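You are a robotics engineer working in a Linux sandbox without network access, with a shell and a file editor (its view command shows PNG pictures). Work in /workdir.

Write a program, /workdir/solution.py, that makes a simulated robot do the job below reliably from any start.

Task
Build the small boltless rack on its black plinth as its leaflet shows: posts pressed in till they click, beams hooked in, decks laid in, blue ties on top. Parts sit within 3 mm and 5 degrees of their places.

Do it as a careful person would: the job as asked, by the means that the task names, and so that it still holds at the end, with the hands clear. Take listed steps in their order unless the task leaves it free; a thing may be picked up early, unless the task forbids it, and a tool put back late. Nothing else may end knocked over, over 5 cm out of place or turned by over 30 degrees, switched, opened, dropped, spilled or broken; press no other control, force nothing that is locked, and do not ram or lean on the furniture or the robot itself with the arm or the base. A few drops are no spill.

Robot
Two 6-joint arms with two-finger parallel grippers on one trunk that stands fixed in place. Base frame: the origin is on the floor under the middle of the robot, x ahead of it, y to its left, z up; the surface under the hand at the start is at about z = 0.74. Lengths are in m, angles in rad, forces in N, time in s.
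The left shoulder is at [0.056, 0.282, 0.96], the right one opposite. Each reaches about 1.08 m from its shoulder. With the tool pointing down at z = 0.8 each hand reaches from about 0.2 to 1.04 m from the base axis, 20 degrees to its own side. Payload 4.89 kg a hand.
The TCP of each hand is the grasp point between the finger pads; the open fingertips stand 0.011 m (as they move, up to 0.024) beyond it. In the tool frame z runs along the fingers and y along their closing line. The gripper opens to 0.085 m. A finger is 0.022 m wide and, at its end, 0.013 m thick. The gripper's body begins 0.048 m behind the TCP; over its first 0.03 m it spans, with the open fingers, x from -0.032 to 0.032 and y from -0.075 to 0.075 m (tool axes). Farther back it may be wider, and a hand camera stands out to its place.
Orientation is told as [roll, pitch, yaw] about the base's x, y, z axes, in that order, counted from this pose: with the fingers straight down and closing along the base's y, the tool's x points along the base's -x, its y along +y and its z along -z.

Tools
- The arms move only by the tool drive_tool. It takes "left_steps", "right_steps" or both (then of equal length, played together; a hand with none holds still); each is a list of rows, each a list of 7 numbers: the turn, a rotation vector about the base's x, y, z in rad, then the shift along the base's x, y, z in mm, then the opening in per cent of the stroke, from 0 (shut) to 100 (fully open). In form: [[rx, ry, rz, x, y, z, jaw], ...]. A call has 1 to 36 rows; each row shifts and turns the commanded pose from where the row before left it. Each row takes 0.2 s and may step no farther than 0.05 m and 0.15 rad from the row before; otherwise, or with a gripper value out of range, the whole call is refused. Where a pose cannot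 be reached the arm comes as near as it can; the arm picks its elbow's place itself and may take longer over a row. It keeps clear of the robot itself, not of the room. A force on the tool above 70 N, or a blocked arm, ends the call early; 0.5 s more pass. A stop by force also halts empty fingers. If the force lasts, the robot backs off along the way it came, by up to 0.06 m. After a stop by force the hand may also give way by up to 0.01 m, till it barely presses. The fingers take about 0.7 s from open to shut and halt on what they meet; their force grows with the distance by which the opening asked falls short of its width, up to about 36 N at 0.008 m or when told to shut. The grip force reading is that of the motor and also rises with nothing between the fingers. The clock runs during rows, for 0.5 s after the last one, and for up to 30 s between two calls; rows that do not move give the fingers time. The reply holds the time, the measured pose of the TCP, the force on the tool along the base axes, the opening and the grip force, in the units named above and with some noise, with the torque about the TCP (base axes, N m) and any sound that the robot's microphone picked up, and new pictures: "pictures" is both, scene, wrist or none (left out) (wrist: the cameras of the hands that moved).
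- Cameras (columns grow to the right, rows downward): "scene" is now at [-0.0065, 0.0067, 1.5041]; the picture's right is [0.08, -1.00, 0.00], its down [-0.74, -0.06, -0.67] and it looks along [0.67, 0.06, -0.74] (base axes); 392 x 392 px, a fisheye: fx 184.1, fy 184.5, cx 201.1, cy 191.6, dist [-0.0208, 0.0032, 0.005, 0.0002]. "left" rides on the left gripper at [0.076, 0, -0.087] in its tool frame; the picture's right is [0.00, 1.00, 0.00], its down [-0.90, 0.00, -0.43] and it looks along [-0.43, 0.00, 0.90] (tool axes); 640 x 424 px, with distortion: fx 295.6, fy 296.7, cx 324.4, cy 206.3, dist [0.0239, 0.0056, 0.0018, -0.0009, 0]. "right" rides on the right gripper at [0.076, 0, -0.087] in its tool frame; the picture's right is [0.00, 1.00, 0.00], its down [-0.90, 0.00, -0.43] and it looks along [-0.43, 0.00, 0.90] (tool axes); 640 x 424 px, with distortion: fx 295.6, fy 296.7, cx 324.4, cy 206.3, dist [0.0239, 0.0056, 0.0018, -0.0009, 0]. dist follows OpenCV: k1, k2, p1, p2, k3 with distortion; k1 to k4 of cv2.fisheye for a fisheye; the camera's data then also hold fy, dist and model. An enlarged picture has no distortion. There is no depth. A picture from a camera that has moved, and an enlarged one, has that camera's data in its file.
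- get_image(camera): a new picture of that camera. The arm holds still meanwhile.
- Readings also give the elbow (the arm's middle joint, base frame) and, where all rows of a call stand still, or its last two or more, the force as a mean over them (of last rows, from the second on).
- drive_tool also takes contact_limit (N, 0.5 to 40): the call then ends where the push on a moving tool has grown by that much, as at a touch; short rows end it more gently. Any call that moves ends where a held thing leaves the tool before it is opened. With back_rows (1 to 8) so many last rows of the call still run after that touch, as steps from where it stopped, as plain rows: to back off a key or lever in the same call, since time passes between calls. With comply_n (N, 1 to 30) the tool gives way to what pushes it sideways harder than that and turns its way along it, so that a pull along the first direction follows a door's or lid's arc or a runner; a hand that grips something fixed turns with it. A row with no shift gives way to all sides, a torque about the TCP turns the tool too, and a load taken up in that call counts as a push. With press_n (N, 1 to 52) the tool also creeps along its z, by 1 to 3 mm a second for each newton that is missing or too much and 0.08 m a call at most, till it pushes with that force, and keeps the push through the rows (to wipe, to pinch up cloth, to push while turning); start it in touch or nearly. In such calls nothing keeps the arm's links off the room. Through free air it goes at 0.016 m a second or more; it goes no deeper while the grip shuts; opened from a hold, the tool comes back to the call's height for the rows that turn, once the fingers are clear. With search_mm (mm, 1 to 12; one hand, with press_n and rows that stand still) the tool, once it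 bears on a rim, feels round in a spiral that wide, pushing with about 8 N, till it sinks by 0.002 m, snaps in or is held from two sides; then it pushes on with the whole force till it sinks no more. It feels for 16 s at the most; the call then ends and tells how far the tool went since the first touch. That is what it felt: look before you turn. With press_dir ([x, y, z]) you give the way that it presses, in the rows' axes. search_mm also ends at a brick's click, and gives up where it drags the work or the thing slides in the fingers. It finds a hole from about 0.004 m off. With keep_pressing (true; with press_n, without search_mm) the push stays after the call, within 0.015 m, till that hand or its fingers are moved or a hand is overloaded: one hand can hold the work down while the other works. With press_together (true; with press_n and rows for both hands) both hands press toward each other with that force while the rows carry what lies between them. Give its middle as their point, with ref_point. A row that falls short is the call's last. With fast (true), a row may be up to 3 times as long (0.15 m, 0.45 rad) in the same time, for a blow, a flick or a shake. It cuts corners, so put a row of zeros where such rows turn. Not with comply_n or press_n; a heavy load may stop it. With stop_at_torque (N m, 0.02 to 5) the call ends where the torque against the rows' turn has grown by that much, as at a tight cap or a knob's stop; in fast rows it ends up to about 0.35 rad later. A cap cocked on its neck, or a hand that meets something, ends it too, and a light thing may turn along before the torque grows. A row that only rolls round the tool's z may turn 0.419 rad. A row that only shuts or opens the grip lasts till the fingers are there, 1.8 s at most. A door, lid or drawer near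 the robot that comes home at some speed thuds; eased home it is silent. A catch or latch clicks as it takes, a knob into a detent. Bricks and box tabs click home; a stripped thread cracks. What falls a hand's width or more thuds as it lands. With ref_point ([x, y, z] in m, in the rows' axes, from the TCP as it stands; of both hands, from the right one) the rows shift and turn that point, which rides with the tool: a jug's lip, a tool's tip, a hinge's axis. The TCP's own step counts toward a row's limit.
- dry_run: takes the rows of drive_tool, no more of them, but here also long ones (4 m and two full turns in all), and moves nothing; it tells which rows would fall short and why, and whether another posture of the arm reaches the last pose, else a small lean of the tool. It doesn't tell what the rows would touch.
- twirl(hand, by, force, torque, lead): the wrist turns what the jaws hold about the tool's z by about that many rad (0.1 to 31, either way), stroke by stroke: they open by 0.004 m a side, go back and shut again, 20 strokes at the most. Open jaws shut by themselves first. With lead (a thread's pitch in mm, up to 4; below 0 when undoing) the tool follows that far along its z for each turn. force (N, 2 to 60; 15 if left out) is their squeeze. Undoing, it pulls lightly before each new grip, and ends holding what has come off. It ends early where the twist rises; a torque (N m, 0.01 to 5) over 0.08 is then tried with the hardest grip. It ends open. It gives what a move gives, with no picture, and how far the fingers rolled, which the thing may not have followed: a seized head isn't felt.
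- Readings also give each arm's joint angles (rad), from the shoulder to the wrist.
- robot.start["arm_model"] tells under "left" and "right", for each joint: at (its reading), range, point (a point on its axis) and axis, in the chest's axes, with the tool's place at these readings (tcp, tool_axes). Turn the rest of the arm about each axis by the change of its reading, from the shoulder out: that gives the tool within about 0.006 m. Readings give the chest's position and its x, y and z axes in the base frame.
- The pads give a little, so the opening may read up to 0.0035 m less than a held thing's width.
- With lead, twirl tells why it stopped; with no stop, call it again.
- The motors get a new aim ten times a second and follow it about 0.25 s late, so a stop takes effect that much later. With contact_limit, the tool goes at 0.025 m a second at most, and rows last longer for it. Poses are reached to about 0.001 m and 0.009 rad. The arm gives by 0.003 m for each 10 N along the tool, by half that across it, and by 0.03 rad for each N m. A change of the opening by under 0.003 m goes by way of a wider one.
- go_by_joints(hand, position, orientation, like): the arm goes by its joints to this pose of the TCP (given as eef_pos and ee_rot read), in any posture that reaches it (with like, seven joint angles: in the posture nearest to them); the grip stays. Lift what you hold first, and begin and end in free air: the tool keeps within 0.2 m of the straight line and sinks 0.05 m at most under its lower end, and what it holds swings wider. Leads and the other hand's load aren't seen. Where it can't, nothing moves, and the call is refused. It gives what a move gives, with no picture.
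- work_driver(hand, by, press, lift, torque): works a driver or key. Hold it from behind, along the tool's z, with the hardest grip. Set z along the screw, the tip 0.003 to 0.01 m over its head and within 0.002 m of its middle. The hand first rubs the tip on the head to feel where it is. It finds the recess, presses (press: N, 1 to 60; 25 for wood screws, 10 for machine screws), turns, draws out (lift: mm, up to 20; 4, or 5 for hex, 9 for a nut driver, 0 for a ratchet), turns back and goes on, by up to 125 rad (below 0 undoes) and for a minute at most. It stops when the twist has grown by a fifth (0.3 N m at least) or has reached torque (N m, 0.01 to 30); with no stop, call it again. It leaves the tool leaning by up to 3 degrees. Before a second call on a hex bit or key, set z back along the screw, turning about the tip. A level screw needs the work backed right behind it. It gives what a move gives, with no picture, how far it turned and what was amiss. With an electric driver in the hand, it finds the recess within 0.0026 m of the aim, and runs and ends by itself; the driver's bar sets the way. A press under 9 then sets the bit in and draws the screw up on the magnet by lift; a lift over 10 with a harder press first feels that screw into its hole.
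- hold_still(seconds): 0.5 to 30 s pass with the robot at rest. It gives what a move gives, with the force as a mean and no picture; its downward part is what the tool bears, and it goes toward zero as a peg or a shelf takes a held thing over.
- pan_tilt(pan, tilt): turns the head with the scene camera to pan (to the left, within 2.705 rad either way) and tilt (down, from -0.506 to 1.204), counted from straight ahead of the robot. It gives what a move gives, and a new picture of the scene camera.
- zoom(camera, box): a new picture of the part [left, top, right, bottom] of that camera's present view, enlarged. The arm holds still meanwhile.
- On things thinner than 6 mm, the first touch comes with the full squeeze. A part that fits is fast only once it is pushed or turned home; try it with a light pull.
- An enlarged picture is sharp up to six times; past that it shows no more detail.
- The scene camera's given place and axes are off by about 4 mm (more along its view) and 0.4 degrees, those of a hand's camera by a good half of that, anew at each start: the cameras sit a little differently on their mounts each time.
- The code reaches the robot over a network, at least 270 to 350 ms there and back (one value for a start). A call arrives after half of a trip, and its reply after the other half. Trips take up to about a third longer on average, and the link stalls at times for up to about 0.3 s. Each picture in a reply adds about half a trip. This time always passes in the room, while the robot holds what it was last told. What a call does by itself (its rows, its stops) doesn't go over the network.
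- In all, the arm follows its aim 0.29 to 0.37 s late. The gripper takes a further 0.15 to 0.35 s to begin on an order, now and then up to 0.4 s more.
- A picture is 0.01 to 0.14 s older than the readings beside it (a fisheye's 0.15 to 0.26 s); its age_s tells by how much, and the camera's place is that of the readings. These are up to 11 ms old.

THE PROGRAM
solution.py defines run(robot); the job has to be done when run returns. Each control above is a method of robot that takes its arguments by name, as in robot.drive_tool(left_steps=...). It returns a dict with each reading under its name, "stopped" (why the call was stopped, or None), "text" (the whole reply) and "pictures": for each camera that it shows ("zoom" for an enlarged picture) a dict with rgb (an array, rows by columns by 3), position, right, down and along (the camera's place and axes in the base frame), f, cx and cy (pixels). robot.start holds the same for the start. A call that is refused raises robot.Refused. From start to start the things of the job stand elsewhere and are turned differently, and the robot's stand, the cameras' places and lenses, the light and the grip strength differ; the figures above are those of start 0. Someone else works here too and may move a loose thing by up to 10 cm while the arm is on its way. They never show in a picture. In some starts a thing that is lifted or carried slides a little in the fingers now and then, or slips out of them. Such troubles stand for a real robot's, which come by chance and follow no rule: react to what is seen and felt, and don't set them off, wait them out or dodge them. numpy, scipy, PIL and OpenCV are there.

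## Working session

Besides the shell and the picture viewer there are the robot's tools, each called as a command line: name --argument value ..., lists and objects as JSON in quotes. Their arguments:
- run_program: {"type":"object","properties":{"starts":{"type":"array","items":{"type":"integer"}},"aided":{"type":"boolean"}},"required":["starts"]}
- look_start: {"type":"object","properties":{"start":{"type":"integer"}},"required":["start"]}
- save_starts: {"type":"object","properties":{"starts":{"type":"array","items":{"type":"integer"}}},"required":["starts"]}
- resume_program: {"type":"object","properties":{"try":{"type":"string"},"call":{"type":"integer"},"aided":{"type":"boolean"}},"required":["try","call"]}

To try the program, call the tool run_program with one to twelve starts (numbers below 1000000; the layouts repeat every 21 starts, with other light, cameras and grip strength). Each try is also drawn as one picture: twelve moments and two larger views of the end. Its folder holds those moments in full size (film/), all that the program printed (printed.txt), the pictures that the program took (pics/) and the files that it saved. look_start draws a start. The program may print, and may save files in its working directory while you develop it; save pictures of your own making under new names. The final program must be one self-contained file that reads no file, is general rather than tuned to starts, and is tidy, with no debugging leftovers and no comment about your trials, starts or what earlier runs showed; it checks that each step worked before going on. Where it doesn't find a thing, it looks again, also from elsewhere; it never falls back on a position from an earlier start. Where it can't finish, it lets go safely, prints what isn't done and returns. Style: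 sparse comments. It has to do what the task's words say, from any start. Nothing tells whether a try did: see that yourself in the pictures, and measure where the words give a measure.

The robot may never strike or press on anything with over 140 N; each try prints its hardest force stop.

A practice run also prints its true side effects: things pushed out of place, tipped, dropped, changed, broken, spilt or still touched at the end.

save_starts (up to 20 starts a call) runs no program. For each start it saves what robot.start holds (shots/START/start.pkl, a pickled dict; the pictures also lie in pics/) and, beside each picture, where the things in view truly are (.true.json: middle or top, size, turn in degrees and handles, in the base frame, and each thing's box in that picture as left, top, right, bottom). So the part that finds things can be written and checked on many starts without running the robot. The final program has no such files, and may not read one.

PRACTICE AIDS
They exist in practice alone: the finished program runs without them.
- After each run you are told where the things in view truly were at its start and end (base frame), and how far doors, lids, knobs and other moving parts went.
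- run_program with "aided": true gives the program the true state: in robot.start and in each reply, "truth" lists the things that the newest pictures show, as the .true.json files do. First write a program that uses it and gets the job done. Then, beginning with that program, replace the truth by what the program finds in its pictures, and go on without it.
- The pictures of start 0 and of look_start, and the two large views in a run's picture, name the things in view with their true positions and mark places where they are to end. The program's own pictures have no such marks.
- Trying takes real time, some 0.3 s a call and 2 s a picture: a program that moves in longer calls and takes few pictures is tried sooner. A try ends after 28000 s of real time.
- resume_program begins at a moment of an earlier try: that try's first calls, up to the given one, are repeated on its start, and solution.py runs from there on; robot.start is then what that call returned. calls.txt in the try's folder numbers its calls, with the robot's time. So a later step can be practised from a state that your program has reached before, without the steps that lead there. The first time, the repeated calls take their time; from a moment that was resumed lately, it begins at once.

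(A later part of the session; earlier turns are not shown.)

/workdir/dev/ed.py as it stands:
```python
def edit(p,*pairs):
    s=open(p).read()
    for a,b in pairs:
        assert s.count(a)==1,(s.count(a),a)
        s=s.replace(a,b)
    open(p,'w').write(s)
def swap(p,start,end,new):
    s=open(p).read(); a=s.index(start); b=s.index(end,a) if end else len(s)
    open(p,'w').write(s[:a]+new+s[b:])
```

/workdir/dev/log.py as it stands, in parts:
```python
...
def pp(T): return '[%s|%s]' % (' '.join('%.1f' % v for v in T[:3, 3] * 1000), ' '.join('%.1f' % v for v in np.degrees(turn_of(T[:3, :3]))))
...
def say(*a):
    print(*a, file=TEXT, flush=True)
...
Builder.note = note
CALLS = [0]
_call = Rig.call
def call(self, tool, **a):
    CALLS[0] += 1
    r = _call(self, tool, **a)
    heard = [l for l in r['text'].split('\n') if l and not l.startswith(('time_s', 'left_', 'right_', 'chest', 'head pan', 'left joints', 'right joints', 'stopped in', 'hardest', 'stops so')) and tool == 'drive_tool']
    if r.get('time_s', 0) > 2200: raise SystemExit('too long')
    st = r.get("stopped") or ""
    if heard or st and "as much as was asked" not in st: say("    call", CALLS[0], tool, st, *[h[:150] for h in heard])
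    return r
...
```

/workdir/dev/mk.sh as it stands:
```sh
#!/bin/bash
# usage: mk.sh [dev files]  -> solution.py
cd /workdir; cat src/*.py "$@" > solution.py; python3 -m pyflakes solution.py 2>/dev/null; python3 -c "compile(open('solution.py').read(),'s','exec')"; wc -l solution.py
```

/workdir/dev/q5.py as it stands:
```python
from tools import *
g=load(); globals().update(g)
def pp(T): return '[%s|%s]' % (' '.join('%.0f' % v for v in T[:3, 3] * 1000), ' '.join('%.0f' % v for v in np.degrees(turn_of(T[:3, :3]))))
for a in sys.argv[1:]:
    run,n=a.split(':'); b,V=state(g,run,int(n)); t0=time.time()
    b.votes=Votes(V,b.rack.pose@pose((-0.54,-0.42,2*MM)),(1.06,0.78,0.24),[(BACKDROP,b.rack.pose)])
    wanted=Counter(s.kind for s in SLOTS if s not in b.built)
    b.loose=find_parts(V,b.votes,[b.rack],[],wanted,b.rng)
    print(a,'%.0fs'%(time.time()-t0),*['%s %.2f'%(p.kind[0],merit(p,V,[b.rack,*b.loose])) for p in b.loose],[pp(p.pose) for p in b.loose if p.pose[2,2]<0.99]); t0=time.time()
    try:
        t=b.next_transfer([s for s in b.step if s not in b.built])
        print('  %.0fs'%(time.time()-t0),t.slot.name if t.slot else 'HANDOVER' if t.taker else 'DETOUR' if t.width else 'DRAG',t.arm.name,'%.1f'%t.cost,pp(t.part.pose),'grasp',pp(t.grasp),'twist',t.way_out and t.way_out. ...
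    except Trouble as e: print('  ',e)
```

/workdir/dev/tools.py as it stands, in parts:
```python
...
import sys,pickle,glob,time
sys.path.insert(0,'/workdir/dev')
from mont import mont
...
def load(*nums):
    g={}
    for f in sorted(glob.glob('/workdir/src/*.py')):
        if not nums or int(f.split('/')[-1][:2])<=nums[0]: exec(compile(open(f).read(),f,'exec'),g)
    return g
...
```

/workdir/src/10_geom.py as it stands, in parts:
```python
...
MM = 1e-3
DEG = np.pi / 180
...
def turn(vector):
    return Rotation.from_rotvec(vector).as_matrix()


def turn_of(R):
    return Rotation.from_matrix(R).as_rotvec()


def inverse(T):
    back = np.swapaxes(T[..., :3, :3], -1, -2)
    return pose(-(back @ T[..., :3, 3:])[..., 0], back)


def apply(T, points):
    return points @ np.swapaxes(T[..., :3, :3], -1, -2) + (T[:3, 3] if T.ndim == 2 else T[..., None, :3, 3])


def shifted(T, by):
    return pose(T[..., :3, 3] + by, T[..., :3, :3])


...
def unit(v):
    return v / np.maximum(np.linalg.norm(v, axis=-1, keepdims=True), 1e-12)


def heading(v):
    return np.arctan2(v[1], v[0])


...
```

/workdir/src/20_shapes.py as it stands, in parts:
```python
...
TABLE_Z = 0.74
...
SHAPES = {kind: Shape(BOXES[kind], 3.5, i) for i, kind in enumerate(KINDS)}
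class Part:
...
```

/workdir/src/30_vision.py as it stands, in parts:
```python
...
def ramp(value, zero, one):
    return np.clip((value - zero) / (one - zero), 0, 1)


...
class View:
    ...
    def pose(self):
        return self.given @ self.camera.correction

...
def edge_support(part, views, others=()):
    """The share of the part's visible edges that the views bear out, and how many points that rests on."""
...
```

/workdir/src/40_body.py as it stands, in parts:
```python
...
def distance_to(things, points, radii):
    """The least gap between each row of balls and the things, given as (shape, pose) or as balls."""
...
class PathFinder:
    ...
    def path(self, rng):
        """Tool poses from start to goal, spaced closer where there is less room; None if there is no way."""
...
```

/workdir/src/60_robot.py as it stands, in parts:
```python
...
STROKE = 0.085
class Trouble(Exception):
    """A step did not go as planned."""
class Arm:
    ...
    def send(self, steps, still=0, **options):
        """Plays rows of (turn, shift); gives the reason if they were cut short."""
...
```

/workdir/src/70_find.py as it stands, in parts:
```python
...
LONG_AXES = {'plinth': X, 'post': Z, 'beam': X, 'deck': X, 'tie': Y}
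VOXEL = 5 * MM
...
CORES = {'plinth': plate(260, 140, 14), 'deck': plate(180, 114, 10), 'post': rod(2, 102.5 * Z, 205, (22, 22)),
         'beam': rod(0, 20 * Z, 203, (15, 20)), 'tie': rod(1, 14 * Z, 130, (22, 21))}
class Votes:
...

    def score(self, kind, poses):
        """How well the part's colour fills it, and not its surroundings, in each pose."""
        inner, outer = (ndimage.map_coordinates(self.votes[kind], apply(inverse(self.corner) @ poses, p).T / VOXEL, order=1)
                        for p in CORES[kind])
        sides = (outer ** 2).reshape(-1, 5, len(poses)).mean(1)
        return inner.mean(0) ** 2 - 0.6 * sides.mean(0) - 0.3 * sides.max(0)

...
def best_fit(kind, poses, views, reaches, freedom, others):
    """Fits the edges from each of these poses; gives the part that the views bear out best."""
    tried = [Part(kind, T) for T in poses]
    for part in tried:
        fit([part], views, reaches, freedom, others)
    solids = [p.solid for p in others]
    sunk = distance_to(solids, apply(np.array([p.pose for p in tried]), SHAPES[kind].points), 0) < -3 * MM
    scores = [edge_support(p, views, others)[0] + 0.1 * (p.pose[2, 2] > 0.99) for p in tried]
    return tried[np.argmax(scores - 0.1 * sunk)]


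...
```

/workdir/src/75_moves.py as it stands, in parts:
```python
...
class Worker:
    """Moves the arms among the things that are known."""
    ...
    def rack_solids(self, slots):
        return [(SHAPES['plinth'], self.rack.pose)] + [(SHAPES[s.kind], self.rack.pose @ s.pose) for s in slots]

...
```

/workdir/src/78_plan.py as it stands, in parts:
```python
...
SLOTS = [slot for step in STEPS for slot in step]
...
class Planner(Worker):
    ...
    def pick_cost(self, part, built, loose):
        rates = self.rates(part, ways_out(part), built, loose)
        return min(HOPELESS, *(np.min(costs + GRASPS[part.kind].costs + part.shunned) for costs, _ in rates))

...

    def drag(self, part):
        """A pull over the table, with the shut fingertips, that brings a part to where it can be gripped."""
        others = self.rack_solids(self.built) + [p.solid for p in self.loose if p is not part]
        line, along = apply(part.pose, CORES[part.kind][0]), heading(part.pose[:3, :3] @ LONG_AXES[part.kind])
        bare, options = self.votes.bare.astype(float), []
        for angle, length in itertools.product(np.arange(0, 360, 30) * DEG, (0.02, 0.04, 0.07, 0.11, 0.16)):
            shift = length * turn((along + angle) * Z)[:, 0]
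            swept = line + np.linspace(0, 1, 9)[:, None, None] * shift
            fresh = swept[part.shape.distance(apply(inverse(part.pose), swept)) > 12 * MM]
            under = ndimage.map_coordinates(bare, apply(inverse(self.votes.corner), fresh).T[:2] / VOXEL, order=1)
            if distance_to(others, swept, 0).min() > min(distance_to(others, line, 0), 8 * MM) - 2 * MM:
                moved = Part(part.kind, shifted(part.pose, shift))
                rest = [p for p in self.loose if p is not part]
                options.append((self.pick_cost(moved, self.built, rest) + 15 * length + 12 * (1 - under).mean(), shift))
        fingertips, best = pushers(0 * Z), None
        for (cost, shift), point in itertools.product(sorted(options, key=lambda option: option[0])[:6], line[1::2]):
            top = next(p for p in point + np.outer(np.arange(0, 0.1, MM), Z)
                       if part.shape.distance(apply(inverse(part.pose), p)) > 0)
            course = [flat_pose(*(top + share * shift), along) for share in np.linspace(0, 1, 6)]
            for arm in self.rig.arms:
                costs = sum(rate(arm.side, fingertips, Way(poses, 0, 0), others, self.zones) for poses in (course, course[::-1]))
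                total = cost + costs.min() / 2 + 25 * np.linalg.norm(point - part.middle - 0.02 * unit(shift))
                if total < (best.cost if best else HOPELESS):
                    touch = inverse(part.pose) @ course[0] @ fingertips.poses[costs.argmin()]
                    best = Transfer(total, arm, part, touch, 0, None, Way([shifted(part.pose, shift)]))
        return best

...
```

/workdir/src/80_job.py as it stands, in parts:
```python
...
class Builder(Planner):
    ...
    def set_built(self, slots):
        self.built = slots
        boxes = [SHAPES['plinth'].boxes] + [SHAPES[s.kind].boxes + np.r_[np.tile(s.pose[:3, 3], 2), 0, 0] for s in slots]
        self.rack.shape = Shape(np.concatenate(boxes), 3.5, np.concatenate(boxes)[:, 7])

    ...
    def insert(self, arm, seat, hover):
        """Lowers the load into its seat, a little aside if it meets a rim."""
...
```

```bash
cd /workdir && python3 - <<'E'
import sys; sys.path.insert(0,'dev')
from ed import *
edit('src/70_find.py',("""    def score(self, kind, poses):
""","""    def clutter(self, points):
        \"\"\"How sure it is that something other than bare table is under each point.\"\"\"
        places = np.moveaxis(apply(inverse(self.corner), points), -1, 0)[:2] / VOXEL
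        return ramp(ndimage.map_coordinates(self.table, places, order=1), 0.25, 0.1)

    def score(self, kind, poses):
"""))
swap('src/78_plan.py','    def drag(self, part):','        fingertips, best = pushers','''    def drag(self, part):
        """A pull over the table, with the shut fingertips, that brings a part to where it can be gripped."""
        rest = [p for p in self.loose if p is not part]
        others, options = self.rack_solids(self.built) + [p.solid for p in rest], []
        line, outline = apply(part.pose, CORES[part.kind][0]), apply(part.pose, part.shape.points[::5])
        along = heading(part.pose[:3, :3] @ LONG_AXES[part.kind])
        for angle, length in itertools.product(np.arange(0, 360, 30) * DEG, (0.02, 0.04, 0.07, 0.11, 0.16)):
            shift = length * turn((along + angle) * Z)[:, 0]
            swept = outline + np.outer(np.arange(0, length, 6 * MM), unit(shift))[:, None]
            fresh = swept[cdist(swept.reshape(-1, 3)[:, :2], outline[:, :2]).min(1).reshape(swept.shape[:2]) > 10 * MM]
            if distance_to(others, swept, 0).min() > min(distance_to(others, outline, 0), 5 * MM) - 2 * MM:
                cost = self.pick_cost(Part(part.kind, shifted(part.pose, shift)), self.built, rest)
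                options.append((cost + 15 * length + min(self.votes.clutter(fresh).sum() / 10, 8), shift))
''')
E
cd dev && python3 q5.py 023_start30:42
```

```text
023_start30:42 11s d 0.87 b 0.93 t 0.86 t 0.82 ['[799 -85 745|-66 67 -72]']
  26s DRAG left 10.4 [799 -85 745|-66 67 -72] grasp [-33 -30 13|-49 0 -0] twist None to [797 -195 745|-66 67 -72] tool [811 -53 776|-35 -35 84]
```

```bash
cd /workdir && cat > dev/res.py <<'E'


RESUME_BUILT = __BUILT__
_first = Builder.first_look
def first_look(self):
    views = _first(self)
    self.set_built([s for s in SLOTS if s.name in RESUME_BUILT] if isinstance(RESUME_BUILT, list) else SLOTS[:RESUME_BUILT])
    self.rig.heard = 'snap' * sum(s.kind == 'post' for s in self.built)
    return views
Builder.first_look = first_look
_run = run
class Proxy:
    def __init__(s, r, start): s.r, s.start = r, start
    def __getattr__(s, k): return getattr(s.r, k)
def run(robot):
    r = robot.drive_tool(left_steps=[[0, 0, 0, 0, 0, 10, 100]] * 12, right_steps=[[0, 0, 0, 0, 0, 10, 100]] * 12)
    r = robot.drive_tool(left_steps=[[0, 0, 0, 0, 0, 0, 100]], right_steps=[[0, 0, 0, 0, 0, 0, 100]], pictures='both')
    _run(Proxy(robot, r))
E
python3 - <<'E'
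import pickle
print(pickle.load(open('/workdir/runs/023_start30/v042.pkl','rb'))['rack'][1])
E
sed -n 100,113p runs/023_start30/log.txt | cut -c1-250
```

```text
['far left post', 'near left post', 'far right post', 'near right post', 'lower far beam', 'lower near beam', 'lower deck', 'upper far beam']
  304 648 press 7 0.67 F [1.1 0.3 2.2] T [-0.05 -0.01  0.03] w 9.6 load [0.2 52.3 167.7|4.2 -0.0 0.0] stopped in row 4 
  307 650 measure [0.0 -0.4 -0.2|-0.2 -0.0 -0.1] [0.1 0.1 0.0|0.0 0.0 0.0] 0.77 274.20 0.55 1611.40 v39
  307 650 height 0.44
  312 659 placed 4 v40
  312 659 misfit upper far beam [0.0 -0.0 -0.1|0.0 -0.1 0.0] 0.73 398.20
312 659 transfer upper near beam right cost 0.3 from [654.0 -84.6 748.6|0.0 -0.0 89.8] grasp [0.0 0.0 33.5|0.0 180.0 0.0] twist 0 lean 0 tool [847.8 -85.7 940.7|-0.0 -0.0 88.8]
  318 675 prelook [0.7 1.2 3.5|-0.0 0.0 -0.2] 0.57 v41
  322 684 grasp F [ 0.14 -0.09  0.02] T [-0.03  0.    0.03] w 9.8 load  
    call 324 drive_tool  heard: thud
TROUBLE 324 the beam slipped out of the fingers
    call 325 drive_tool stopped in row 1 (right hand): the held thing left the tool; the commanded pose is now the measured one
  345 746 survey {'beam': 1} {'deck': 1, 'tie': 2, 'beam': 1} 8 v42
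  345 746 misfit upper far beam [-0.0 -0.0 -0.4|0.0 0.0 -0.0] 0.61 780.40
TROUBLE 345 no way to bring a beam to its place
```

```bash
cd /workdir && sed 's/__BUILT__/8/' dev/res.py > /tmp/res8.py && dev/mk.sh dev/log.py /tmp/res8.py && ls runs/023_start30 | grep -v pkl
```

```text
1989 solution.py
calls.txt
film
film.png
log.txt
pics
printed.txt
solution.py
```

resume_program --try "023_start30" --call 325 --aided true

```text
start 30: the program ran to its end; ended at 2062 s after 525 calls; force stops 0; side effects: none; picture: runs/024_start30/film.png
truly, at the start (base frame, m): rack plinth middle [0.9, -0.086, 0.759], turned -91.0 degrees; rack beam middle [0.654, -0.085, 0.761], turned -90.0 degrees; rack beam middle [0.691, -0.085, 0.761], turned -90.0 degrees; rack deck middle [0.723, -0.364, 0.757], turned 74.0 degrees; rack beam middle [0.728, -0.085, 0.761], turned -90.0 degrees; rack beam middle [0.765, -0.085, 0.761], turned -90.0 degrees; rack deck middle [0.912, -0.331, 0.757], turned -95.0 degrees; end tie middle [0.71, 0.223, 0.75], turned -107.0 degrees; end tie middle [0.751, 0.121, 0.75], turned -135.0 degrees; rack post middle [0.648, 0.122, 0.842], turned -34.0 degrees; rack post middle [1.035, 0.123, 0.842], turned 81.0 degrees; rack post middle [0.614, 0.045, 0.842], turned 62.0 degrees; rack post middle [1.017, 0.295, 0.842], turned 33.0 degrees
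truly, at the end (base frame, m): rack plinth middle [0.9, -0.086, 0.759], turned -91.0 degrees; rack beam middle [0.847, -0.085, 0.906], turned -90.0 degrees; rack beam middle [0.952, -0.086, 0.92], turned 89.0 degrees; rack deck middle [0.9, -0.083, 0.872], turned 88.0 degrees; rack beam middle [0.847, -0.085, 0.836], turned -90.0 degrees; rack beam middle [0.952, -0.086, 0.85], turned 89.0 degrees; rack deck middle [0.9, -0.085, 0.942], turned -91.0 degrees; end tie middle [0.898, -0.195, 0.96], turned -91.0 degrees; end tie middle [0.902, 0.024, 0.951], turned -91.0 degrees; rack post middle [0.95, -0.197, 0.859], turned -90.0 degrees; rack post middle [0.954, 0.023, 0.859], turned 89.0 degrees; rack post middle [0.846, -0.195, 0.859], turned 90.0 degrees; rack post middle [0.852, 0.122, 0.783], turned 89.0 degrees
Setback: the upper far beam does not sit right
Setback: the beam slipped out of the fingers
Setback: the upper near beam does not sit right
Setback: the tie slipped out of the fingers
Setback: the plinth is not to be seen
Setback: the left tie does not sit right
The rack is built.
```

View /workdir/runs/024_start30/film.png

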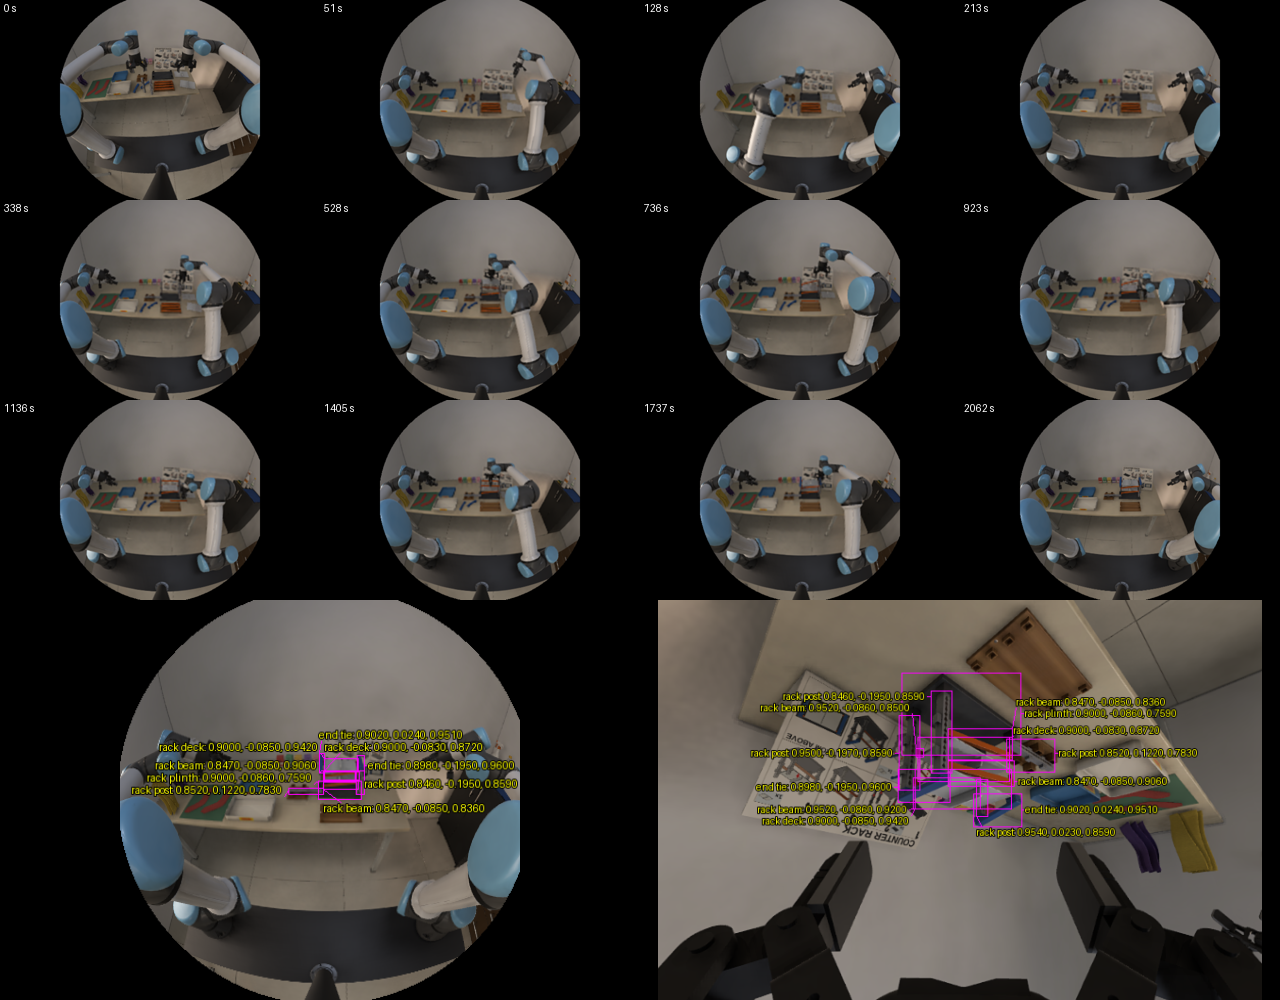

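```bash
cd /workdir && cut -c1-230 runs/024_start30/log.txt | grep -v "nudge\|height" | head -90
```

```text
  23 748 survey 8 d 0.85 b 0.77 t 0.84 t 0.88 v0
  23 748 misfit upper far beam [0.0 0.0 3.7|-0.0 0.0 -0.0] 0.10 714.00
TROUBLE 23 the upper far beam does not sit right
  42 826 survey 7 d 0.87 b 0.85 b 0.76 t 0.86 t 0.82 v1
42 826 transfer DRAG beam right cost 6.3 from [799.5 -87.6 724.0|0.0 -0.0 89.7] grasp [-32.5 3.5 52.2|0.0 -173.9 46.6] twist 0 lean 0 tool [795.2 -230.1 776.3|-23.6 -23.4 87.4]
  48 871 pressed F [ 0.5 -0.4  2.3] T [-0.02 -0.04 -0.01] w 0.0 load  
  49 878 pulled F [-0.5  1.7  3.3] T [-0.01 -0.02  0.01] w 0.0 load  
  54 884 prelook [-5.1 19.4 20.8|87.4 0.8 -4.9] 0.52 0.72 v2
54 884 transfer HANDOVER beam right cost 9.9 from [779.4 -201.4 744.8|66.2 67.0 65.6] grasp [-50.0 21.0 20.0|90.0 0.0 0.0] twist 0 lean 50 tool [583.6 -10.2 1067.5|40.4 -3.8 -21.5] taker [2.3 0.0 33.3|179.3 0.0 -15.7] [542.8 30.8 
  60 925 prelook [8.9 1.6 -2.0|-4.8 2.3 3.7] 0.56 0.76 v3
60 925 transfer HANDOVER beam right cost 10.5 from [777.8 -192.4 745.8|64.0 63.6 72.2] grasp [-50.0 21.0 20.0|90.0 0.0 0.0] twist 0 lean 52 tool [582.5 2.9 1072.5|40.3 11.6 -13.5] taker [7.9 0.0 30.9|171.2 0.0 -55.6] [528.1 33.2 1
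  65 962 prelook [-0.3 -1.1 -0.3|-5.8 -0.0 -0.1] 0.56 0.76 v4
  69 971 grasp F [ 0.04 -0.19  0.45] T [ 0.03 -0.02 -0.01] w 14.3 load  
    call 71 drive_tool stopped in row 8 (right hand): the held thing left the tool; the commanded pose is now the measured one
TROUBLE 71 the beam slipped out of the fingers
  92 1030 survey 7 d 0.88 b 0.88 b 0.87 t 0.88 t 0.84 v5
92 1030 transfer upper far beam right cost 3.5 from [943.7 -89.0 893.4|-7.9 -16.8 -86.4] grasp [36.8 0.0 34.8|166.3 0.0 -68.9] twist 0 lean 0 tool [951.1 -124.2 941.7|34.8 -35.4 83.9]
  97 1055 prelook [0.6 -0.5 0.9|-2.7 -0.0 0.1] 0.66 0.86 v6
  102 1066 grasp F [-0.19  0.05 -0.05] T [0.02 0.02 0.01] w 9.9 load  
  107 1073 measure [-2.0 0.4 -0.3|0.0 -0.1 0.1] [-1.0 0.1 0.0|0.0 0.0 -0.2] 0.80 270.20 0.38 1763.20 v7
  114 1083 measure [0.3 0.5 0.1|0.1 0.0 -0.3] [0.1 0.4 0.0|0.0 0.0 0.0] 0.79 270.20 0.36 1607.80 v8
  122 1096 measure [0.8 -0.0 -0.2|-0.4 -0.0 0.1] [0.7 0.2 -0.0|0.0 0.0 -0.2] 0.71 218.20 0.35 1446.60 v9
  127 1107 press 4 10.33 F [-0.7  0.1  0.1] T [ 0.05 -0.01  0.09] w 9.9 load [0.1 51.8 177.3|-0.1 0.0 0.1] stopped in row 7 
  128 1110 press 7 0.23 F [0.1 0.1 0.8] T [-0.04  0.03  0.08] w 9.9 load [0.1 51.6 167.2|-0.1 -0.1 0.1] stopped in row 9 
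  131 1111 measure [0.4 -0.4 0.2|-0.6 -0.1 0.1] [-1.7 -0.3 0.0|0.0 0.0 0.3] 0.77 184.40 0.33 1594.00 v10
  136 1119 placed 4 v11
  136 1119 misfit upper far beam [-0.0 0.0 0.1|-0.0 -0.0 0.0] 0.73 290.00
136 1119 transfer upper near beam right cost 3.3 from [800.3 -193.8 727.3|0.0 0.0 -90.2] grasp [25.6 0.0 40.7|179.3 0.0 -15.7] twist 0 lean 0 tool [847.5 -109.1 947.6|7.8 -7.9 88.6]
  142 1137 prelook [-1.8 -0.8 40.3|-176.1 0.3 -0.6] 0.71 0.91 v12
142 1137 transfer HANDOVER beam right cost 5.7 from [799.5 -191.9 767.6|-125.0 125.9 -4.8] grasp [45.0 0.0 -1.0|0.0 0.0 180.0] twist 0 lean 116 tool [572.1 -55.0 1043.3|39.1 50.4 -8.7] taker [-6.3 0.0 31.9|174.7 -0.0 43.5] [517.5 
  148 1181 prelook [-0.7 1.8 -1.7|2.0 -0.2 -0.2] 0.67 0.87 v13
  151 1189 grasp F [ 0.01 -0.16  0.15] T [-0.02 -0.01  0.01] w 10.3 load  
  156 1199 measure [2.4 0.9 1.2|0.2 0.1 -0.3] [1.3 -0.1 -0.0|0.0 -0.0 -0.1] 0.82 348.60 0.30 719.00 v14
  161 1210 measure [-3.3 -0.1 0.9|0.5 0.1 0.1] [-0.0 0.1 -0.0|0.0 -0.0 -0.0] 0.82 271.20 0.29 641.20 v15
  165 1219 grasp F [-0.24 -0.58 -0.12] T [ 0.01  0.07 -0.01] w 10.0 load  
169 1232 onward upper near beam left cost 0.3 from [540.2 -61.5 1076.6|-126.7 11.1 62.0] grasp [-6.3 -0.0 31.9|174.7 -0.0 43.5] twist 0 lean 0 tool [848.1 -78.2 938.9|-21.6 22.1 86.8]
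  173 1240 measure [3.1 -0.1 -0.1|-0.0 -0.2 -0.1] [0.2 -0.1 0.0|-0.0 0.0 0.2] 0.82 317.20 0.41 2081.80 v16
  180 1250 measure [-0.1 -0.1 -0.3|1.1 -0.0 -0.0] [-0.1 0.1 0.0|-0.0 0.0 -0.0] 0.82 326.60 0.40 1935.80 v17
  187 1262 measure [-0.2 0.5 0.0|0.4 0.0 -0.1] [0.0 0.1 0.0|-0.0 0.0 0.0] 0.77 307.80 0.38 1970.00 v18
  193 1278 press 4 -2.25 F [ 0.7 -2.3  0.9] T [-0.18  0.    0.04] w 10.0 load [-0.8 -51.7 164.8|0.1 -0.3 -0.2] 
  194 1280 press 7 -3.45 F [ 0.5 -2.8  2.2] T [-0.37 -0.01 -0.01] w 10.0 load [-0.7 -51.8 163.6|0.1 -0.6 -0.2] 
  197 1281 measure [0.6 0.1 -0.2|0.7 -1.5 -0.0] [-0.1 -0.3 0.0|-0.0 0.0 -0.1] 0.85 262.00 0.39 1885.60 v19
  202 1290 placed 4 v20
  202 1290 misfit upper near beam [-0.0 -0.0 -1.2|0.0 0.3 -0.0] 0.19 380.00
TROUBLE 202 the upper near beam does not sit right
  222 1349 survey 8 d 0.87 b 0.96 t 0.89 t 0.79 v21
  222 1349 misfit upper far beam [-0.0 0.0 -0.1|-0.0 0.0 0.0] 0.63 659.80
222 1349 transfer upper near beam right cost 0.3 from [847.7 -86.9 893.1|-2.6 -10.8 -89.6] grasp [0.0 0.0 33.5|180.0 -0.0 0.0] twist 0 lean 0 tool [847.4 -85.4 940.6|0.0 -0.0 88.9]
  227 1371 prelook [-0.1 -1.8 1.5|-5.4 -0.0 -0.0] 0.71 0.91 v22
  233 1383 grasp F [ 0.   -0.07  0.15] T [-0.04  0.03  0.02] w 10.2 load  
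  237 1387 measure [0.0 -0.1 -1.4|-0.1 0.5 0.1] [-1.5 0.1 -0.0|0.0 0.0 -0.1] 0.78 302.00 0.40 1981.80 v23
  243 1405 press 4 -1.11 F [ 0.1 -0.4 -0.3] T [-0.06  0.01  0.  ] w 10.2 load [0.1 -51.6 165.9|0.1 -0.4 -0.2] stopped in row 12
  244 1407 press 7 -2.41 F [-0.2 -0.9  3.7] T [-0.39  0.01  0.03] w 10.2 load [0.0 -51.8 164.6|0.2 -0.6 -0.1] 
  247 1408 measure [-1.7 0.4 -0.2|-0.5 -1.0 -0.2] [-1.4 -0.0 0.0|0.0 -0.0 -0.1] 0.82 260.20 0.42 1935.80 v24
  252 1417 placed 4 v25
  252 1417 misfit upper near beam [-0.0 -0.0 -0.7|0.0 0.2 0.0] 0.23 403.00
252 1417 transfer upper deck right cost 0.3 from [910.8 -330.7 741.4|-0.0 0.0 -94.6] grasp [0.0 -18.3 39.2|-122.0 122.0 10.7] twist 0 lean 0 tool [881.1 -83.2 965.3|-0.1 -10.0 -1.2]
  257 1430 prelook [0.4 0.5 -0.7|0.0 0.0 0.1] 0.54 0.74 v26
  261 1439 grasp F [-0.07  0.   -0.03] T [ 0.   -0.06  0.02] w 4.3 load  
  266 1449 measure [0.3 -0.2 -0.1|-0.2 0.0 -0.0] [2.4 0.5 0.0|-0.0 0.0 0.1] 0.67 708.80 0.31 2099.40 v27
  273 1459 measure [-0.1 0.1 -0.1|0.1 0.1 -0.0] [-0.0 0.1 -0.0|0.0 0.0 0.0] 0.71 665.60 0.31 2202.00 v28
  277 1469 press 4 -0.13 F [0.8 0.6 1.1] T [-0.02  0.03  0.  ] w 4.3 load [0.9 0.0 185.9|0.2 -0.0 0.0] stopped in row 10
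  278 1470 press 7 -0.33 F [-0.7 -1.6  6.3] T [-0.07 -0.03 -0.01] w 4.3 load [0.5 0.3 185.8|0.4 -0.2 -0.1] 
  281 1472 measure [0.2 -0.5 -0.1|-0.1 0.0 0.0] [-0.0 -0.2 -0.0|0.0 0.0 0.0] 0.69 444.60 0.32 2077.00 v29
  286 1481 placed 4 v30
  286 1481 misfit upper deck [0.2 -0.0 -0.0|0.3 0.0 0.0] 0.64 585.60
286 1481 transfer left tie left cost 0.7 from [750.4 120.3 740.5|0.0 -0.0 -135.3] grasp [0.0 -5.9 32.2|-116.4 116.4 20.5] twist 0 lean 0 tool [895.9 23.7 981.2|-0.2 -20.0 -1.0]
  293 1503 prelook [-0.1 -0.9 0.5|-0.0 0.0 -0.0] 0.67 0.87 v31
  299 1515 grasp F [ 0.1   0.05 -0.09] T [0.   0.   0.01] w 22.0 load  
  304 1524 measure [-0.1 0.3 0.3|0.0 -0.5 -0.0] [-0.2 -0.9 0.0|0.0 -0.0 0.1] 0.78 252.20 0.28 1158.80 v32
  310 1532 measure [0.0 -0.3 0.1|0.1 -0.2 -0.0] [-0.1 0.1 0.0|0.0 -0.0 -0.1] 0.78 245.20 0.28 1138.60 v33
  312 1538 press 4 0.94 F [-0.3 -0.8  1. ] T [-0.02 -0.01 -0.02] w 22.0 load [-110.1 -0.0 210.0|0.2 0.2 -0.1] stopped in row 11
  313 1540 press 7 0.04 F [-1.7  0.6  6.1] T [-0.04 -0.32  0.06] w 22.0 load [-109.9 0.1 209.1|0.9 0.0 -0.1] 
  314 1542 press 11 -0.26 F [-2.7  1.1 10.2] T [-0.03 -0.41  0.06] w 22.0 load [-109.7 0.1 208.9|1.1 -0.1 0.0] 
  315 1543 press 16 -1.36 F [-4.9  1.  11.3] T [-0.01 -0.46  0.03] w 22.0 load [-109.4 -0.2 207.8|1.2 -0.1 0.1] 
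  318 1544 measure [0.2 1.0 -0.2|2.3 -0.3 0.1] [0.2 -0.2 0.0|-0.0 -0.0 -0.0] 0.78 233.20 0.26 1110.20 v34
  323 1553 placed 4 v35
  323 1553 misfit left tie [0.0 -0.0 -0.5|1.8 0.0 0.0] 0.34 305.20
  326 1563 press 5 -3.55 F [-0.1  0.7 -0.6] T [ 0.   -0.04  0.  ] w 0.0 load  
  327 1564 press 10 -6.15 F [-0.2 -0.5  0.2] T [-0.01 -0.03 -0.01] w 0.0 load  
  328 1566 press 16 -8.75 F [-1.3  0.6  2.5] T [ 0.05  0.02 -0.01] w 0.0 load  
  329 1568 press 24 -12.35 F [-0.4  0.2  3.3] T [ 0.05  0.01 -0.01] w 0.0 load  
  333 1572 placed 4 v36
  333 1572 misfit left tie [-0.0 0.0 0.6|1.1 -0.0 0.0] 0.21 278.20
333 1572 transfer right tie right cost 0.4 from [710.3 222.5 740.5|-0.0 -0.0 -107.3] grasp [0.0 -3.0 33.0|-122.0 122.0 10.7] twist 0 lean 0 tool [894.1 -195.9 981.9|-0.1 -10.0 -1.0]
  339 1592 prelook [0.4 -1.0 -0.2|-0.0 0.0 0.2] 0.70 0.90 v37
  344 1602 grasp F [0.08 0.24 0.16] T [ 0.01  0.01 -0.02] w 21.9 load  
    call 346 drive_tool stopped in row 19 (right hand): the held thing left the tool; the commanded pose is now the measured one heard: thud
TROUBLE 346 the tie slipped out of the fingers
  367 1666 survey 11 t 0.63 v38
```

```bash
cd /workdir && python3 - <<'E'
import sys; sys.path.insert(0,'dev')
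from ed import *
edit('src/70_find.py',("""    solids = [p.solid for p in others]
    sunk = distance_to(solids, apply(np.array([p.pose for p in tried]), SHAPES[kind].points), 0) < -3 * MM
    scores = [edge_support(p, views, others)[0] + 0.1 * (p.pose[2, 2] > 0.99) for p in tried]
    return tried[np.argmax(scores - 0.1 * sunk)]
""","""    points = apply(np.array([p.pose for p in tried]), SHAPES[kind].points)
    sunk = 0.1 * (distance_to([p.solid for p in others], points, 0) < -3 * MM)
    sunk += 0.3 * ramp(TABLE_Z - points[..., 2].min(1), 4 * MM, 12 * MM)
    return tried[np.argmax([edge_support(p, views, others)[0] + 0.1 * (p.pose[2, 2] > 0.99) for p in tried] - sunk)]
"""))
E
cat > dev/drill.py <<'E'


MOST_MOVES, MOST_SETBACKS = 200, 40
DRILL = dict(p=0.38, rng=None, last=[], limit=3600)
_follow = Arm.follow
_travel = Worker.travel
def travel(self, arm, goal):
    if DRILL['rng'] is None: DRILL['rng'] = np.random.default_rng(int(abs(self.rig.robot.start['left_eef_pos'][0]) * 1e4) + int(self.rig.robot.start['pictures']['scene']['f'] * 100))
    rng = DRILL['rng']
    if arm.load and self.rig.reply['time_s'] < DRILL['limit'] - 1200 and rng.random() < DRILL['p'] * {'post': 0.7, 'deck': 1.3, 'tie': 1.3, 'beam': 1}[arm.load.kind]:
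        def follow(poses, **o):
            del arm.follow
            k = int(rng.integers(1, max(2, len(poses) - 1))); m = min(len(poses), k + 4)
            steps = [np.r_[turn_of(B[:3, :3] @ A[:3, :3].T), B[:3, 3] - A[:3, 3]] for A, B in zip([arm.aim, *poses[:m]], poses[:m])]
            rows = [[*map(float, s[:3]), *map(float, s[3:] / MM), 0 if i < k - 1 else float(100 * (arm.width + 0.016) / STROKE)] for i, s in enumerate(steps)]
            rows += [[0] * 6 + [rows[-1][6]]] * 3
            for i in range(0, len(rows), 36): self.rig.call('drive_tool', **{arm.name + '_steps': rows[i:i + 36]})
            arm.aim = arm.tool
            say('DROP', arm.load.kind, k, len(poses), pp(poses[k] @ arm.held))
            arm.send([], still=4)
        arm.follow = follow
    try: _travel(self, arm, goal)
    finally: arm.__dict__.pop('follow', None)
Worker.travel = travel
_tinit = Trouble.__init__
def tinit2(self, *a):
    _tinit(self, *a)
    DRILL['last'].append(a[0])
    if len(DRILL['last']) >= 3 and len(set(DRILL['last'][-3:])) == 1 and 'no ' in a[0]: raise SystemExit('stuck: ' + a[0])
Trouble.__init__ = tinit2
LIMIT[0] = DRILL['limit']
_survey = Builder.survey
def survey(self, *a):
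    try: _survey(self, *a)
    finally:
        say('   odd:', *['%s%s' % (p.kind[0], pp(p.pose)) for p in self.loose if p.pose[2, 2] < 0.99 or p.pose[2, 3] > 0.762 or p.pose[2, 3] < 0.736])
        say('   true:', *['%s[%.0f %.0f %.0f t%.0f y%.0f]' % (t['name'].split()[-1][0], *np.array(t['centre']) * 1000, t['tilt'], t['yaw']) for t in self.rig.reply.get('truth', []) if t.get('tilt', 0) > 4 and t['name'].split()[-1] in SHAPES])
Builder.survey = survey
E
python3 - <<'E'
import sys; sys.path.insert(0,'/workdir/dev')
from ed import *
edit('/workdir/dev/log.py',("> 2200:","> LIMIT[0]:"),("CALLS = [0]","CALLS = [0]; LIMIT = [2400]"))
E
cd dev && python3 q5.py 024_start30:1 024_start30:5 024_start30:38; grep -A12 "367 1666" ../runs/024_start30/log.txt | cut -c1-230
```

```text
024_start30:1 13s d 0.87 b 0.92 b 0.85 t 0.86 t 0.82 ['[778 -87 746|69 68 69]', '[943 -89 893|-16 9 92]']
  27s HANDOVER right 17.2 [778 -87 746|69 68 69] grasp [58 23 20|89 -16 -16] twist 16.0 to [559 -2 1072|-9 -66 -139] tool [798 -29 769|-15 -16 -90]
024_start30:5 12s d 0.88 b 0.95 b 0.87 t 0.88 t 0.85 ['[800 -194 767|126 126 2]', '[944 -89 893|-8 -17 -86]']
  24s HANDOVER right 11.4 [800 -194 767|126 126 2] grasp [-45 0 -1|0 0 180] twist 0.0 to [603 -31 1097|-48 -113 -28] tool [800 -239 768|-1 -2 90]
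024_start30:38 5s t 0.63 []
  0s right tie right 0.0 [743 -18 748|-0 0 -99] grasp [0 -2 29|-122 122 11] twist 0.0 to [898 -197 949|0 -0 -91] tool [741 -17 777|-1 -10 -9]
  367 1666 survey 11 t 0.63 v38
  367 1666 misfit left tie [0.0 -0.0 1.1|0.7 0.0 -0.0] 0.23 833.20
367 1666 transfer right tie right cost 0.0 from [743.4 -17.6 747.9|-0.0 0.0 -98.6] grasp [0.0 -2.3 29.1|-122.0 122.0 10.7] twist 0 lean 0 tool [895.3 -196.5 977.9|-0.1 -10.0 -1.1]
  372 1686 prelook [-0.5 0.4 1.0|-0.0 -0.0 0.6] 0.48 0.68 v39
  376 1695 grasp F [-0.12 -0.09  1.25] T [0.01 0.01 0.  ] w 21.9 load  
  381 1705 measure [0.4 -1.4 -3.6|-4.1 0.6 -0.4] [-0.7 -0.2 0.0|-0.0 0.0 -0.1] 0.71 289.00 0.44 1262.80 v40
  389 1716 measure [0.3 -0.0 -0.1|-0.0 0.3 0.2] [0.1 0.2 0.0|0.0 0.0 0.0] 0.74 282.00 0.42 1367.80 v41
  393 1724 press 4 8.04 F [ 0.5 -2.5 -0.5] T [-0.08  0.02  0.05] w 21.9 load [110.0 -0.4 217.0|0.1 -0.2 -0.0] stopped in row 7 
  394 1727 press 7 0.54 F [-0.7 -0.1  0.2] T [-0.01  0.02  0.  ] w 21.9 load [110.1 0.0 209.5|0.1 0.2 0.0] stopped in row 8 
  395 1729 press 11 0.54 F [-0.3 -1.   0.8] T [-0.01 -0.04 -0.02] w 21.9 load [110.1 0.0 209.5|0.1 0.2 0.0] stopped in row 5 
  396 1732 press 16 0.54 F [-0.8  0.2  1. ] T [ 0.   -0.03 -0.01] w 21.9 load [110.2 0.1 209.5|0.1 0.4 -0.0] stopped in row 6 
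  399 1733 measure [-0.4 0.1 0.6|-0.0 0.2 -0.1] [-0.0 0.1 0.0|0.0 0.0 -0.0] 0.75 283.00 0.42 1360.00 v42
  399 1733 height 1.32
  404 1742 placed 4 v43
  404 1742 misfit right tie [-0.0 0.0 1.0|0.1 -0.0 -0.0] 0.74 369.40
```

```bash
cd /workdir && dev/mk.sh dev/log.py
```

```text
1971 solution.py
```

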